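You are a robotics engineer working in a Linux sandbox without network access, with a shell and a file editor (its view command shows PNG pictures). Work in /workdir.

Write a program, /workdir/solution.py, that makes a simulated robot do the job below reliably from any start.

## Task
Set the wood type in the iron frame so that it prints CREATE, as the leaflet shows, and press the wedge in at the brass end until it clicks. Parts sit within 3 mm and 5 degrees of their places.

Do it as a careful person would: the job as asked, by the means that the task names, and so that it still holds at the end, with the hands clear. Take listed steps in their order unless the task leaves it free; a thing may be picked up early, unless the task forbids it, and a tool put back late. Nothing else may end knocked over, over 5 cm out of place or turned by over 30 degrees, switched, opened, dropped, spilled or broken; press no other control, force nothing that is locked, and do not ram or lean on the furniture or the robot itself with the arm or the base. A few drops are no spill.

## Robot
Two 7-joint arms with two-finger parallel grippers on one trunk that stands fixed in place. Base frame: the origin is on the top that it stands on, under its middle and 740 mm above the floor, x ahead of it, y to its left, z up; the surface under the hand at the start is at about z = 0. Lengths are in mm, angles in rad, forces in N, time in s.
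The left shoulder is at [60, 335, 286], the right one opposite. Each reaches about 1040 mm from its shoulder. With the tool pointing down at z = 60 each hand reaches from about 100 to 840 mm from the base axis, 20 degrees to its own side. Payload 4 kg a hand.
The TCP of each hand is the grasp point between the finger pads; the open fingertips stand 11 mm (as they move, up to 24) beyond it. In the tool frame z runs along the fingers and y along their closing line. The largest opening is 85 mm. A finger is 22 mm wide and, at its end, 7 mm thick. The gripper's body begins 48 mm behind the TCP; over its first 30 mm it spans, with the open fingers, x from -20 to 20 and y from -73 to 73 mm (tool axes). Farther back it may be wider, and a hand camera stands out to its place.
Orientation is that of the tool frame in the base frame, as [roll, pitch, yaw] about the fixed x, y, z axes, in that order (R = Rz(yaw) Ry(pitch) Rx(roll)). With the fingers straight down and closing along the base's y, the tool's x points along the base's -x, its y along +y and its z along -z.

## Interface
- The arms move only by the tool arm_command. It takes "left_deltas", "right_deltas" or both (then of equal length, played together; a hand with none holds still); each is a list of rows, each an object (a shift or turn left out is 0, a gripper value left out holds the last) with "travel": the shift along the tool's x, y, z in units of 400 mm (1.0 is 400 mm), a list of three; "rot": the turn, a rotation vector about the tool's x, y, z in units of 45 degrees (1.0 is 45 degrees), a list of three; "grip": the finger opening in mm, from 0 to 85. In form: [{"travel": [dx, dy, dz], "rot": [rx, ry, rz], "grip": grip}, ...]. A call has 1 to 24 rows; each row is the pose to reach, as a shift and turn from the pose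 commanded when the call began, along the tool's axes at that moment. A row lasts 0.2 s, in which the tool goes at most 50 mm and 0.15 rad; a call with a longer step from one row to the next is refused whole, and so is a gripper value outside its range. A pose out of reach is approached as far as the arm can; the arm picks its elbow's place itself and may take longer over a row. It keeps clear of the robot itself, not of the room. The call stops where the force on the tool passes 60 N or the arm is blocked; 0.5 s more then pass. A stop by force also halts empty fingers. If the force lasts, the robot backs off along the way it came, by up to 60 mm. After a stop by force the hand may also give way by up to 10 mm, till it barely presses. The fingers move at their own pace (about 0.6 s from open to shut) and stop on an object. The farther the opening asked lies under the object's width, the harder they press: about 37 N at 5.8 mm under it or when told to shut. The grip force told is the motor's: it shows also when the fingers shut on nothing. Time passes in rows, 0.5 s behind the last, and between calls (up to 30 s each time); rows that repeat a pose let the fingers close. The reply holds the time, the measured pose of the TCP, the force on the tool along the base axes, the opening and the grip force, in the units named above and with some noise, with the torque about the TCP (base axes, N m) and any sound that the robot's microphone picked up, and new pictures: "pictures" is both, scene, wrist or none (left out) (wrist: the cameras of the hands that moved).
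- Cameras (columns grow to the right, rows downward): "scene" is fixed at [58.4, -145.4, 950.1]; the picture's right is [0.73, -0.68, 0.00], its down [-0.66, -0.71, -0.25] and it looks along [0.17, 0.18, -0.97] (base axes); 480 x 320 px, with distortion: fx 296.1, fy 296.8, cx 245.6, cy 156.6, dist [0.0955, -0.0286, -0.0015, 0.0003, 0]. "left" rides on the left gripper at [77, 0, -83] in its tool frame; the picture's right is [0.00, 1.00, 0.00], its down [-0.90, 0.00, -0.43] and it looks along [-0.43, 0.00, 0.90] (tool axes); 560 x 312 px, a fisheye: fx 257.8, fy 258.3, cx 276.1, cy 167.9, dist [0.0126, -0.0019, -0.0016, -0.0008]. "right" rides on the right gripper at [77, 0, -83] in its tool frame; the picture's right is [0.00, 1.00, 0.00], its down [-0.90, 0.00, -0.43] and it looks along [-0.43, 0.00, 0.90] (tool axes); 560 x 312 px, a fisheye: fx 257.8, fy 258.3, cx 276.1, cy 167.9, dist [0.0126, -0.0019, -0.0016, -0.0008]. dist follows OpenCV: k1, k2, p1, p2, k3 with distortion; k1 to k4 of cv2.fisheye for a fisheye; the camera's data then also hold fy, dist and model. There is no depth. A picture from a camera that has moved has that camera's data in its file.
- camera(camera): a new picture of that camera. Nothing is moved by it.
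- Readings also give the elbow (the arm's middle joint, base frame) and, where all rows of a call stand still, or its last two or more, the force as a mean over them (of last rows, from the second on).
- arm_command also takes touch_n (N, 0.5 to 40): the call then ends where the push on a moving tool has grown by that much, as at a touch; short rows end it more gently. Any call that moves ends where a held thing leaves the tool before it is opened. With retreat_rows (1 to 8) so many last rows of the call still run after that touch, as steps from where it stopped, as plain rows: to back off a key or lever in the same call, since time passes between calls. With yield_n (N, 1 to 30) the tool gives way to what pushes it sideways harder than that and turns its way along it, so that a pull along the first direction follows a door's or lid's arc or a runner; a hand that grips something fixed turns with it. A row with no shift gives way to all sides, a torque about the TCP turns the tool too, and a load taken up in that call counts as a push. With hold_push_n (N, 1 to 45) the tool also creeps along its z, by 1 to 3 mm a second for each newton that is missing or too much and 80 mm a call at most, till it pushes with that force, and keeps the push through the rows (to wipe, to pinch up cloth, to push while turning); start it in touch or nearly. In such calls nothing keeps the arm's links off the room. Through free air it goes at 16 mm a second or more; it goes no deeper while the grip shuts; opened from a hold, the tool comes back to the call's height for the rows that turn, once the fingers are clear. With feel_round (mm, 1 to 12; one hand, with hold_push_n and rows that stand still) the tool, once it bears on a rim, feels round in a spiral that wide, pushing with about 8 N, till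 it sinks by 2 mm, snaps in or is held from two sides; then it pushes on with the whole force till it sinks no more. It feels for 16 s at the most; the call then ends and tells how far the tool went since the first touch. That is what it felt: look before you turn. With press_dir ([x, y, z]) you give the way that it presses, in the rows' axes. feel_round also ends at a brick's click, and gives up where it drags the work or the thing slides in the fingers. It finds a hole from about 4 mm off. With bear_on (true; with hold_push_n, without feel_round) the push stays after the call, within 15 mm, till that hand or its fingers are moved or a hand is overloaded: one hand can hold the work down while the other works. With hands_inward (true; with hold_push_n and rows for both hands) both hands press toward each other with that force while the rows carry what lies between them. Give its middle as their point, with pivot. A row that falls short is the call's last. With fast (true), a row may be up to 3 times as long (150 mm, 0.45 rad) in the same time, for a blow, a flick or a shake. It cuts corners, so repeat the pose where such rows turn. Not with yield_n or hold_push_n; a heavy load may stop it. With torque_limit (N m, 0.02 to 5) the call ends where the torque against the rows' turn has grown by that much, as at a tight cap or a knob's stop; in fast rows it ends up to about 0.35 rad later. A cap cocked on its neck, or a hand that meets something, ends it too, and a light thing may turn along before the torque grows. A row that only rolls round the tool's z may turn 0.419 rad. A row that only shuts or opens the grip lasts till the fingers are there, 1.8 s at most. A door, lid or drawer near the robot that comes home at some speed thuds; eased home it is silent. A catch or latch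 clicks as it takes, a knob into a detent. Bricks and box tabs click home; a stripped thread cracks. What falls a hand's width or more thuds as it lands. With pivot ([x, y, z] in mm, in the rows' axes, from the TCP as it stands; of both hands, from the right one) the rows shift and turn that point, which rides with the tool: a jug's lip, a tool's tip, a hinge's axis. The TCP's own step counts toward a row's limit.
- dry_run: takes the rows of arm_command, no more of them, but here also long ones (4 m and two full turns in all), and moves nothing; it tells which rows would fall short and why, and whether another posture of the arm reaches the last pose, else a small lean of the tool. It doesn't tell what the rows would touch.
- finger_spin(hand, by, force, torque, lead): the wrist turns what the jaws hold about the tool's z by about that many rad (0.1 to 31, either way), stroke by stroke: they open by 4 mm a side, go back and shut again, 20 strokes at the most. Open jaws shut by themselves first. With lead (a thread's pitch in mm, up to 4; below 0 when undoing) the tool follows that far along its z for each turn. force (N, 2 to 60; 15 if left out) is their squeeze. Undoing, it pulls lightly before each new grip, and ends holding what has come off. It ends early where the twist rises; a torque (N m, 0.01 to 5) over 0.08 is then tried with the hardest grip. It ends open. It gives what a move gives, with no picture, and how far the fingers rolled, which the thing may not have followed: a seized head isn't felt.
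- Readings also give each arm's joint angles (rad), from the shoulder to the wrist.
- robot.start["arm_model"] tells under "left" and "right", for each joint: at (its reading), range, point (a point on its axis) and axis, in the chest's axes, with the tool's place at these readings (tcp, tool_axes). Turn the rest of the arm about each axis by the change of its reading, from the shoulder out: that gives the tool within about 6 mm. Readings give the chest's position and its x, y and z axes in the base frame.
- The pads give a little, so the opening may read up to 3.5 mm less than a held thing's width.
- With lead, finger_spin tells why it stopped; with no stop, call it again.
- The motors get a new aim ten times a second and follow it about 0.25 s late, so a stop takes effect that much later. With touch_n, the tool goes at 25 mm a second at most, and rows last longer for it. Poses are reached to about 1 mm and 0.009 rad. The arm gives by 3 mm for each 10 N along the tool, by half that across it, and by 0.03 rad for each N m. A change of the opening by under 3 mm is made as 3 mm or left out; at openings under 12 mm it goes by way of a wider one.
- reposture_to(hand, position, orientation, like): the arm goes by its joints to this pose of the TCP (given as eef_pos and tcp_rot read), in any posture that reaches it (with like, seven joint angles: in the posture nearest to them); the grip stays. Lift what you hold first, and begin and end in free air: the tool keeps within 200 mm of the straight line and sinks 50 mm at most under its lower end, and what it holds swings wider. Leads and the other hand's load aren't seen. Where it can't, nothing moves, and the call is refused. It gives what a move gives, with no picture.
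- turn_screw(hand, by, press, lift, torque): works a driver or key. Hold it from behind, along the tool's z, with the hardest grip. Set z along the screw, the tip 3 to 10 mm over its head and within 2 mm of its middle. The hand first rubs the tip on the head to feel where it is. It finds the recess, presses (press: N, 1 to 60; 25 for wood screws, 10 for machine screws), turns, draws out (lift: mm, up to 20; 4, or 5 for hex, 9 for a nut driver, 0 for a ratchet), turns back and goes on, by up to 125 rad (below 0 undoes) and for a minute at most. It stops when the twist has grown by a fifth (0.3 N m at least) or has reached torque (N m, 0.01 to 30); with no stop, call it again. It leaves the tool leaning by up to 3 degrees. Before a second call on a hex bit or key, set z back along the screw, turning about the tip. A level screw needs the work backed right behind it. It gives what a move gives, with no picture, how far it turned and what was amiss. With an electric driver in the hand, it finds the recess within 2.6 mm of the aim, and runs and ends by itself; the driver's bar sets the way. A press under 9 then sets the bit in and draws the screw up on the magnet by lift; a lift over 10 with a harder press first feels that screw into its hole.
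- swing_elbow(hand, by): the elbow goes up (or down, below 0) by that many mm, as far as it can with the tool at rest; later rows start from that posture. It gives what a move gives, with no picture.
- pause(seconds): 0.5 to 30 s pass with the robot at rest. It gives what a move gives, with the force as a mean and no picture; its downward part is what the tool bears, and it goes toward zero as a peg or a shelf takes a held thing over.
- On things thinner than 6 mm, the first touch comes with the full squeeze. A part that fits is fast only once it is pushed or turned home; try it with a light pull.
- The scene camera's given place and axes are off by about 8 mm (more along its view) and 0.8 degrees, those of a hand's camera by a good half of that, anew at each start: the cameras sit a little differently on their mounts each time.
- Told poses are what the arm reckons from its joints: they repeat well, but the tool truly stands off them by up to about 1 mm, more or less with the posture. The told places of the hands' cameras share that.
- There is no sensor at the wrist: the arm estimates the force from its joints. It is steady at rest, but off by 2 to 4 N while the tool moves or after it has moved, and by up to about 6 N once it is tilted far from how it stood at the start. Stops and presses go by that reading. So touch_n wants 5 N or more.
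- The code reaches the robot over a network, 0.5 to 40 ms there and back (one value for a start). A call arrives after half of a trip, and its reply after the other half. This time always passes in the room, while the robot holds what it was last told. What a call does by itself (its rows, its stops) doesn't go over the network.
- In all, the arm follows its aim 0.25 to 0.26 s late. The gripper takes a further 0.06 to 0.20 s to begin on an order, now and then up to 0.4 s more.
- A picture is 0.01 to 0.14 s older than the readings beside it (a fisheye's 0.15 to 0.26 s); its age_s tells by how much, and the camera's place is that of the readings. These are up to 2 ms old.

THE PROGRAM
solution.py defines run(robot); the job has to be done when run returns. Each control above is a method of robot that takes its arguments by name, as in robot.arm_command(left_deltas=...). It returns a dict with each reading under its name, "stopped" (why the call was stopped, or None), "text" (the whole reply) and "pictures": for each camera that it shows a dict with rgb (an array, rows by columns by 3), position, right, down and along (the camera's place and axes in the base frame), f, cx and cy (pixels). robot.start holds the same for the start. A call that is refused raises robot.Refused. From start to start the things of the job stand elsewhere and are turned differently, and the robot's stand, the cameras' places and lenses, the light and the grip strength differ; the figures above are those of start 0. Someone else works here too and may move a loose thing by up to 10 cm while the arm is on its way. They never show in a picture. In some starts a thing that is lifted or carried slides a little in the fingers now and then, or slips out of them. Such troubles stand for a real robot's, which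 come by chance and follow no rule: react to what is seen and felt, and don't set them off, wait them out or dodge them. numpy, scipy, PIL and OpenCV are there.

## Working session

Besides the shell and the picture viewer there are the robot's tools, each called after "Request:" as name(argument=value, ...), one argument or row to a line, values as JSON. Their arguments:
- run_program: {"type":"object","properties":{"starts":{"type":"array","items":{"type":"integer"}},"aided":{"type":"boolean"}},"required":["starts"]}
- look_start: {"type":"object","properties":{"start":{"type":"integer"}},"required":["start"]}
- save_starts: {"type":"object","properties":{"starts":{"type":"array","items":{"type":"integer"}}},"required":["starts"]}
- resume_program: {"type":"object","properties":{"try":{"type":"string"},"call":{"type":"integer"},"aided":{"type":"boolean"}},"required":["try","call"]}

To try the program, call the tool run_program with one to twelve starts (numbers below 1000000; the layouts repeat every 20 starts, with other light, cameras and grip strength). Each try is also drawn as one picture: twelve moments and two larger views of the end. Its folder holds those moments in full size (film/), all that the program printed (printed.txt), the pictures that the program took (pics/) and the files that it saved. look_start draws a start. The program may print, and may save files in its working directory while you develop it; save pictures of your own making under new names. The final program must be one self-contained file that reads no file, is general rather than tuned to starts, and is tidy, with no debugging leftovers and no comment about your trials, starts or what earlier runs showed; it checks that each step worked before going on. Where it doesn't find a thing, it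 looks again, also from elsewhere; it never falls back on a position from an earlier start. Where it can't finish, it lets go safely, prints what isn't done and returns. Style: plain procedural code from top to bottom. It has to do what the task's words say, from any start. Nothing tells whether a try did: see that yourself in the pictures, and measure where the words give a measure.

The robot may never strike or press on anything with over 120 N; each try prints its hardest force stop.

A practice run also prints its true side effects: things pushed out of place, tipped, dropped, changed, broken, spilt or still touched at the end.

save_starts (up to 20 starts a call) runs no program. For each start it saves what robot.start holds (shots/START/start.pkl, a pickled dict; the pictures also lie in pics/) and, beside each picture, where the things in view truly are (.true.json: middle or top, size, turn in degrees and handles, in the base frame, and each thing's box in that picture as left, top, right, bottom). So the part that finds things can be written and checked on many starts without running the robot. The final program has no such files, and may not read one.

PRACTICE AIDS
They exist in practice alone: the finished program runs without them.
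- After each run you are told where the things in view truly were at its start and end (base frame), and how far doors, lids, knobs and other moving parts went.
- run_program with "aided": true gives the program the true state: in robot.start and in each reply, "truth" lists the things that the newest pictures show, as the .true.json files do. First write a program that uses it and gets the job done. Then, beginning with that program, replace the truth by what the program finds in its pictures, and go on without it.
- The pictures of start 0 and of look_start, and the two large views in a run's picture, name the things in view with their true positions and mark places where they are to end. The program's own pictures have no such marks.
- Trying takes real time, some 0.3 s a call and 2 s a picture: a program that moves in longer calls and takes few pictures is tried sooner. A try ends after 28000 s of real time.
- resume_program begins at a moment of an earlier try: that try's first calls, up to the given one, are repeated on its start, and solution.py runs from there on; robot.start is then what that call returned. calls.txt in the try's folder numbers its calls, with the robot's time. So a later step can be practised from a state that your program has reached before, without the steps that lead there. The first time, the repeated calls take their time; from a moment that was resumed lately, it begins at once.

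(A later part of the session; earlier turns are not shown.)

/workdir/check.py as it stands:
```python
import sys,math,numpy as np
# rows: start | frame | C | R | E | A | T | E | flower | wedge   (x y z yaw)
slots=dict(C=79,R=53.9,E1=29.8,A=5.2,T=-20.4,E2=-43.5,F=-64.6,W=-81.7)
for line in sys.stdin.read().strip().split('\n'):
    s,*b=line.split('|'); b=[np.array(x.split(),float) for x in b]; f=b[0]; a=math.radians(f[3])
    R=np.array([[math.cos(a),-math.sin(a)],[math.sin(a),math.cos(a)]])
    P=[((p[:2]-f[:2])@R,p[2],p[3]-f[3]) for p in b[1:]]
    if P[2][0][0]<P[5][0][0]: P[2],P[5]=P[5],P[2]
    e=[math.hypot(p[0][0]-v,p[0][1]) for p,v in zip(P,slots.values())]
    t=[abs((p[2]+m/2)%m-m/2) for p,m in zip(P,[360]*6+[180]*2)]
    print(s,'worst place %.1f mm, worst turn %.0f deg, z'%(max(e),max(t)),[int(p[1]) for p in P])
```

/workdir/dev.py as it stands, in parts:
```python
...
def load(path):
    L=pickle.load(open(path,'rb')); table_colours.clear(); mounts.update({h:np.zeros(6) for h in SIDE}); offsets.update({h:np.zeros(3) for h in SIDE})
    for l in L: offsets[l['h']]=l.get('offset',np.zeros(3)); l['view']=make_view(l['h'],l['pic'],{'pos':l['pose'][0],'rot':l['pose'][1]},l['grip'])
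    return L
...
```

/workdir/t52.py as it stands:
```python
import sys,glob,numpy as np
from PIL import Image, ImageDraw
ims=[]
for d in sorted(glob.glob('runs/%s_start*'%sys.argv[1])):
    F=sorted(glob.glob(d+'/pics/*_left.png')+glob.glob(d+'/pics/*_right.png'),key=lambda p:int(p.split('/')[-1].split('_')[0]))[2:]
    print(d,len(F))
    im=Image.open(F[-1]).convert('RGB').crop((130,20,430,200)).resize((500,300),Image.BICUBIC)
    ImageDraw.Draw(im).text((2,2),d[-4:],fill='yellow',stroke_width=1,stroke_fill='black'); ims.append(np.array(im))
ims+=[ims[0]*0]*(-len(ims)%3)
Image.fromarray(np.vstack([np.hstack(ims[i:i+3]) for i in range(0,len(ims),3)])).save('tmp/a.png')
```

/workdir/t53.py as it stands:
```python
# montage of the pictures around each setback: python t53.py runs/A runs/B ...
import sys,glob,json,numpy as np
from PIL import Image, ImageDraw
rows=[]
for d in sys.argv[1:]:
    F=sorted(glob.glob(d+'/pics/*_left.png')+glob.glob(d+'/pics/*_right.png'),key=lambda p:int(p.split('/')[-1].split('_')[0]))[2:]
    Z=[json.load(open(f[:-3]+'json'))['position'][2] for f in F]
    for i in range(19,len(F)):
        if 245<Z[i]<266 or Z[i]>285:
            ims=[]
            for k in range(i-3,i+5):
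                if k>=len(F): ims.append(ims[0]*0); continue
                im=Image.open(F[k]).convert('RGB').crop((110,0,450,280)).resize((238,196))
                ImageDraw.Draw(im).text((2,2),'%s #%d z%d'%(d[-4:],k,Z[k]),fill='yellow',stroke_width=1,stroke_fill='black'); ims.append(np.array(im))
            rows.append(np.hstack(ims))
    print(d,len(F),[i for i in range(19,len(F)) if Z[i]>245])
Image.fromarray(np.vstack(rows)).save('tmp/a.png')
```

```bash
cd /workdir && python check.py <<EOF
61027|372 108 9 -20|446 81 20 -20|422 90 20 -20|331 124 20 -20|377 107 20 -20|353 115 20 -20|400 98 20 -20|311 131 20 -20|294 137 19 159
74520|239 -23 9 -20|313 -50 20 -20|289 -42 20 -20|197 -9 20 -20|243 -25 20 -20|219 -17 20 -20|266 -33 20 -20|177 -2 20 160|161 5 19 161
74521|305 68 9 -169|228 53 20 -169|253 58 20 -169|348 77 20 -169|300 67 20 -169|325 72 20 -169|276 62 20 -169|369 81 20 -169|386 84 19 11
74522|228 1 9 110|202 75 20 110|210 52 20 110|243 -40 20 110|226 6 20 110|235 -18 20 110|218 29 20 110|250 -60 20 -70|256 -77 19 -70
74523|387 2 9 -64|421 -69 20 -64|410 -46 20 -64|368 41 20 -64|389 -3 20 -64|378 20 20 -64|400 -25 20 -64|358 60 20 -64|351 76 19 -64
74524|278 43 9 -143|216 -5 20 -143|236 10 20 -143|313 70 20 -143|274 40 20 -143|295 56 20 -143|255 25 20 -143|330 82 20 37|344 93 19 37
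74525|307 49 9 138|249 101 20 138|267 84 20 138|340 19 20 138|303 52 20 138|323 35 20 138|285 68 20 138|356 5 20 -42|369 -7 19 -42
74526|292 65 9 88|295 143 20 88|294 118 20 88|292 21 20 88|292 70 20 88|292 44 20 88|293 95 20 88|291 0 20 -92|290 -18 19 -91
74527|372 109 9 -20|446 82 20 -20|422 90 20 -20|331 124 20 -21|377 107 20 -20|353 116 20 -21|400 99 20 -20|311 132 20 -21|294 138 19 160
74528|260 60 9 59|301 127 20 59|288 105 20 59|275 85 20 59|262 64 20 59|249 42 20 59|237 22 20 59|226 4 20 -121|217 -12 19 -121
74529|253 11 9 -180|175 11 20 -180|200 10 20 -180|297 11 20 -180|248 11 20 -180|274 11 20 -180|224 11 20 -180|318 11 20 0|336 11 19 0
EOF
python t52.py 056 >/dev/null && cp tmp/a.png tmp/b.png && python t53.py runs/056_start* runs/054_start*
```

```text
61027 worst place 1.6 mm, worst turn 1 deg, z [20, 20, 20, 20, 20, 20, 20, 19]
74520 worst place 1.7 mm, worst turn 1 deg, z [20, 20, 20, 20, 20, 20, 20, 19]
74521 worst place 1.0 mm, worst turn 0 deg, z [20, 20, 20, 20, 20, 20, 20, 19]
74522 worst place 1.2 mm, worst turn 0 deg, z [20, 20, 20, 20, 20, 20, 20, 19]
74523 worst place 0.8 mm, worst turn 0 deg, z [20, 20, 20, 20, 20, 20, 20, 19]
74524 worst place 1.2 mm, worst turn 0 deg, z [20, 20, 20, 20, 20, 20, 20, 19]
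74525 worst place 1.9 mm, worst turn 0 deg, z [20, 20, 20, 20, 20, 20, 20, 19]
74526 worst place 1.6 mm, worst turn 1 deg, z [20, 20, 20, 20, 20, 20, 20, 19]
74527 worst place 1.6 mm, worst turn 1 deg, z [20, 20, 20, 20, 20, 20, 20, 19]
74528 worst place 2.2 mm, worst turn 0 deg, z [20, 20, 20, 20, 20, 20, 20, 19]
74529 worst place 1.3 mm, worst turn 0 deg, z [20, 20, 20, 20, 20, 20, 20, 19]
runs/056_start74520 47 []
runs/056_start74521 73 [28, 37, 44, 47]
runs/056_start74522 47 []
runs/056_start74523 54 [23, 24]
runs/056_start74524 47 []
runs/056_start74525 59 [31, 40]
runs/056_start74526 47 []
runs/056_start74527 47 []
runs/056_start74528 75 [19, 29, 42, 58]
runs/056_start74529 47 []
runs/054_start61027 54 [19]
```

View /workdir/tmp/b.png

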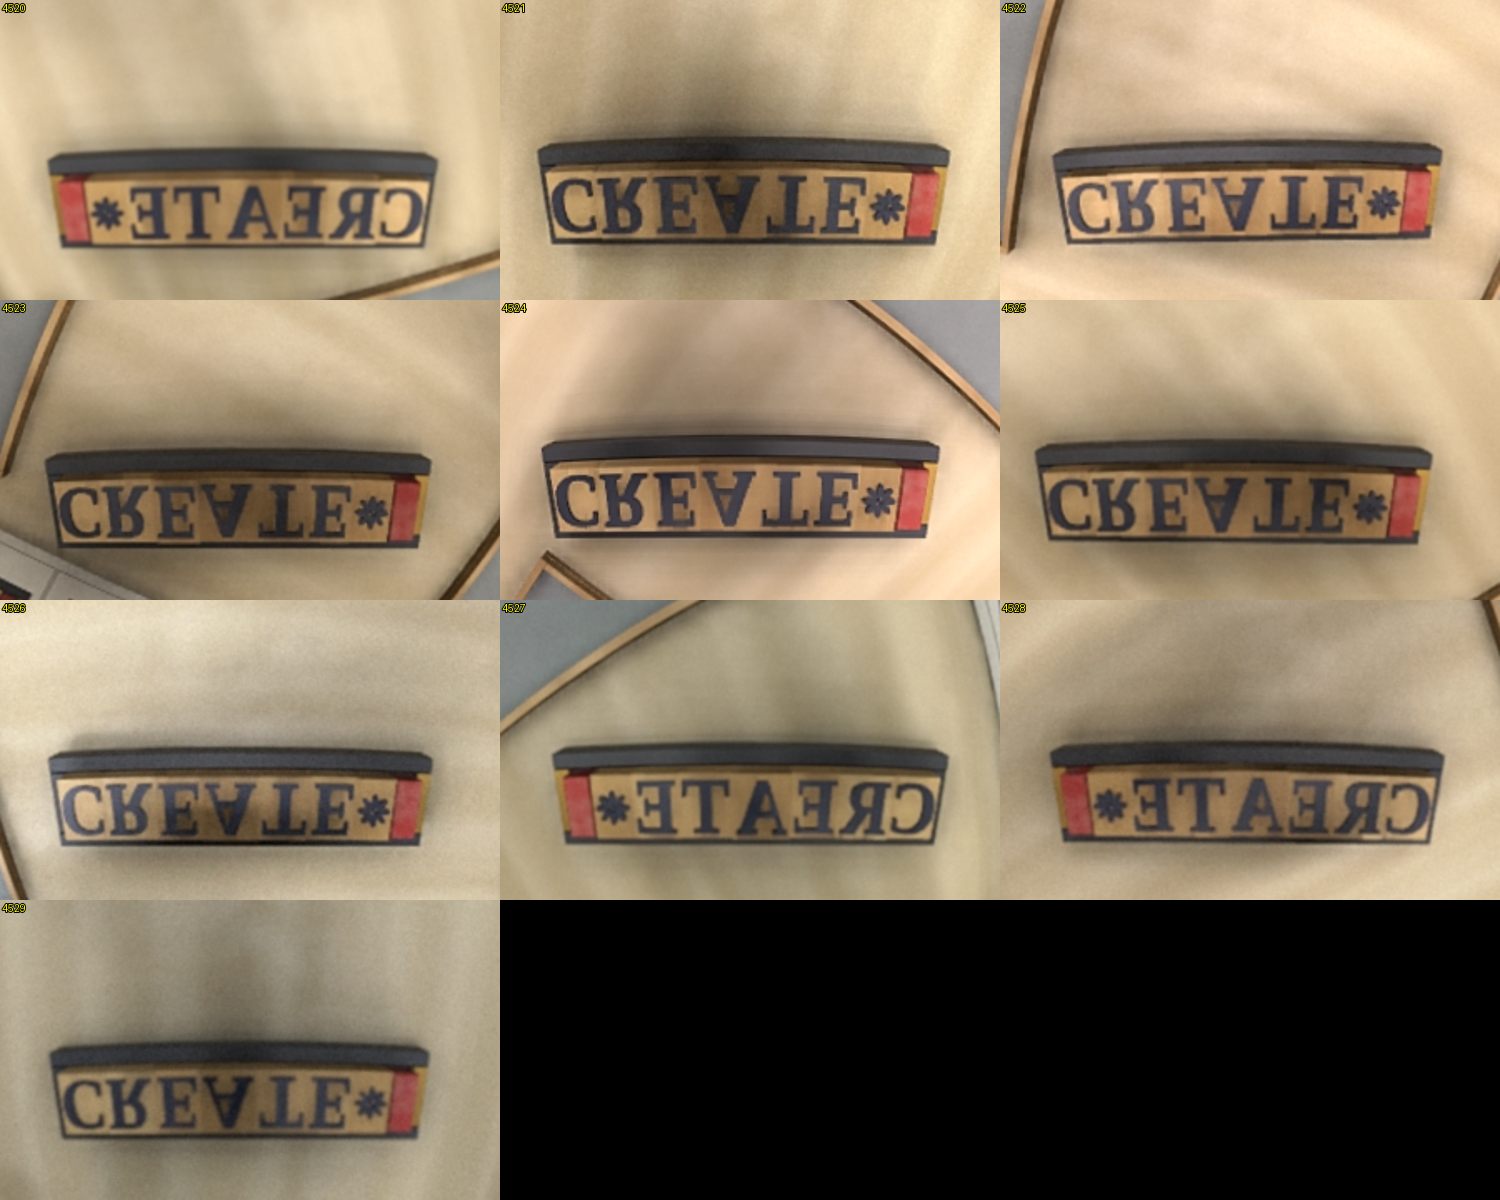

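View /workdir/tmp/a.png

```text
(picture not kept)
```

```bash
cd /workdir && python - <<'EOF'
for s,ks in (('056_start74521',(24,27,46)),('056_start74525',(27,30)),('056_start74528',(18,25,28,41,57)),('054_start61027',(18,))):
    L=[l.split() for l in open('runs/%s/calls.txt'%s).read().strip().split('\n')]
    C=[i for i,l in enumerate(L) if l[3]=='camera']
    print(s,len(C))
    for k in ks:
        seg=L[C[k]:C[k+1]+1]
        print('  after picture',k,' '.join('%s(%.1f)'%(b[3][:3],float(b[1])-float(a[1])) for a,b in zip(seg,seg[1:])))
EOF
python - <<'EOF'
import glob,json,numpy as np
from PIL import Image, ImageDraw
d='/workdir/runs/056_start74523'
F=sorted(glob.glob(d+'/pics/*_left.png')+glob.glob(d+'/pics/*_right.png'),key=lambda p:int(p.split('/')[-1].split('_')[0]))[2:]
ims=[]
for k in range(2,14):
    j=json.load(open(F[k][:-3]+'json')); im=Image.open(F[k]).convert('RGB').resize((420,234))
    ImageDraw.Draw(im).text((2,2),'#%d %s'%(k,np.round(j['position'])),fill='yellow',stroke_width=1,stroke_fill='black'); ims.append(np.array(im))
Image.fromarray(np.vstack([np.hstack(ims[i:i+4]) for i in range(0,12,4)])).save('/workdir/tmp/a.png')
EOF
cmp solution.py bak/final_v6.py && cmp solution.py runs/056_start74520/solution.py && echo "final = tested"; awk 'length>120' solution.py | wc -l; grep -n "open(\|pickle\|truth\|import " solution.py
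```

```text
056_start74521 73
  after picture 24 arm(2.3) arm(2.3) arm(1.1) arm(1.3) arm(2.9) swi(1.1) arm(0.7) arm(0.7) pau(1.0) cam(0.0)
  after picture 27 arm(2.4) arm(2.3) arm(1.1) arm(1.4) arm(1.8) arm(0.9) arm(0.7) arm(1.4) arm(0.7) arm(2.5) rep(6.8) dry(0.0) arm(2.3) arm(1.4) arm(0.7) pau(1.0) cam(0.0)
  after picture 46 arm(1.6) arm(2.3) arm(1.1) arm(1.6) arm(1.1) arm(0.7) dry(0.0) arm(2.9) arm(1.5) pau(1.0) cam(0.0)
056_start74525 59
  after picture 27 arm(1.6) arm(2.3) arm(1.1) arm(1.4) arm(2.9) arm(1.7) arm(0.8) pau(1.0) cam(0.0)
  after picture 30 arm(1.6) arm(2.3) arm(1.2) arm(1.3) arm(1.4) arm(1.1) arm(0.9) dry(0.1) arm(2.9) arm(1.8) pau(1.0) cam(0.0)
056_start74528 75
  after picture 18 arm(0.8) arm(1.4) dry(0.1) arm(1.9) pau(1.0) cam(0.1)
  after picture 25 arm(2.4) arm(2.3) arm(1.1) arm(1.3) arm(3.0) arm(1.9) arm(0.7) pau(1.0) cam(0.1)
  after picture 28 arm(1.6) arm(2.3) arm(1.0) arm(1.5) arm(0.9) arm(1.0) dry(0.0) arm(2.9) arm(2.7) pau(1.1) cam(0.0)
  after picture 41 arm(1.6) arm(2.3) arm(1.1) arm(1.4) arm(1.5) arm(1.2) arm(0.7) arm(1.3) arm(0.8) arm(1.9) rep(6.0) dry(0.0) arm(2.5) arm(1.5) pau(1.0) cam(0.0)
  after picture 57 arm(1.6) arm(2.3) arm(1.1) arm(1.5) arm(1.2) arm(1.1) arm(1.0) dry(0.0) arm(3.0) arm(3.0) arm(1.9) pau(1.0) cam(0.0)
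054_start61027 54
  after picture 18 arm(0.8) arm(1.4) dry(0.1) arm(2.9) arm(1.7) pau(1.1) cam(0.0)
final = tested
0
6:import contextlib
7:import functools
8:import itertools
9:import math
11:import cv2
12:import numpy as np
13:from scipy.spatial.transform import Rotation
```

View /workdir/tmp/a.png

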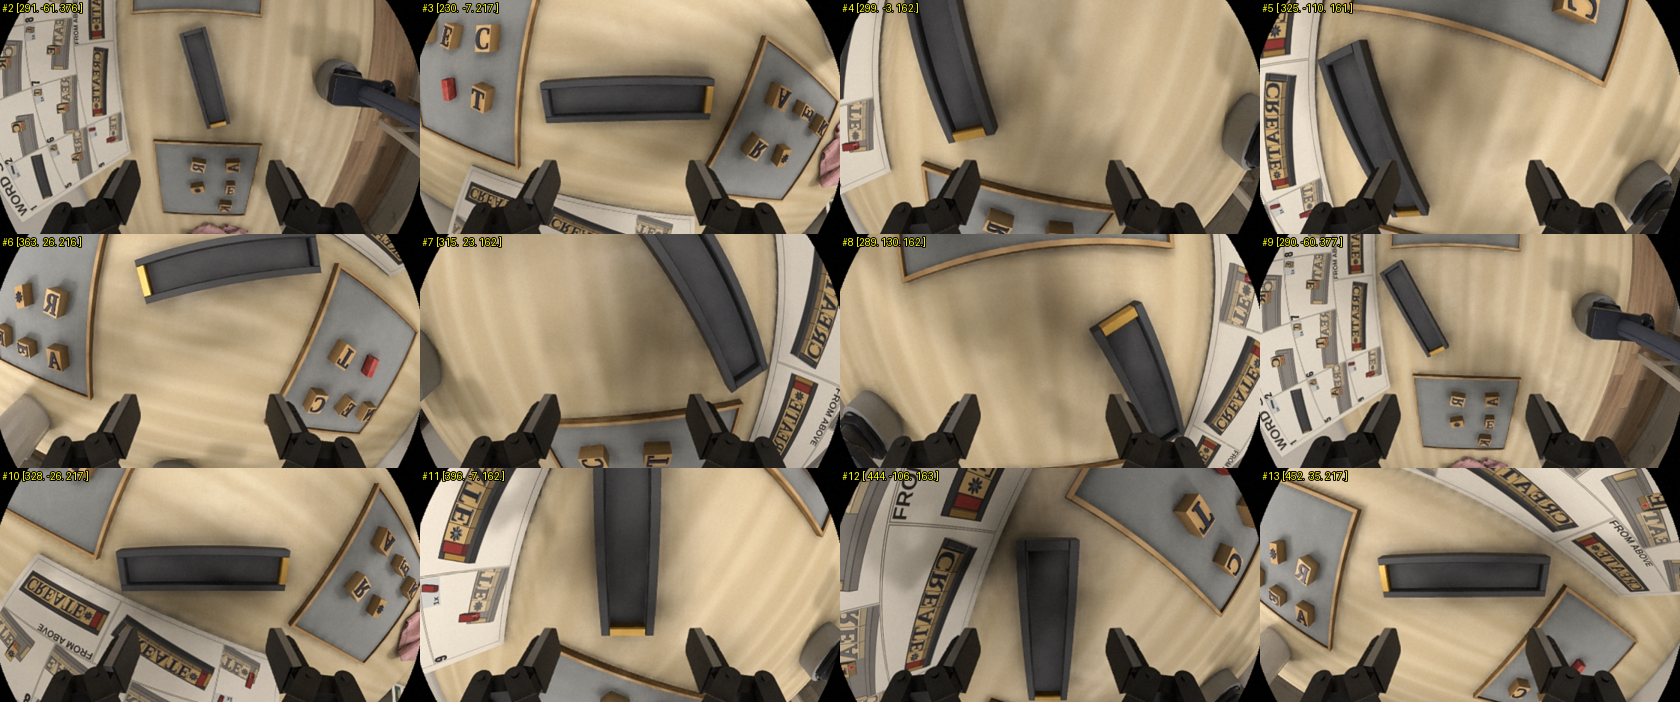

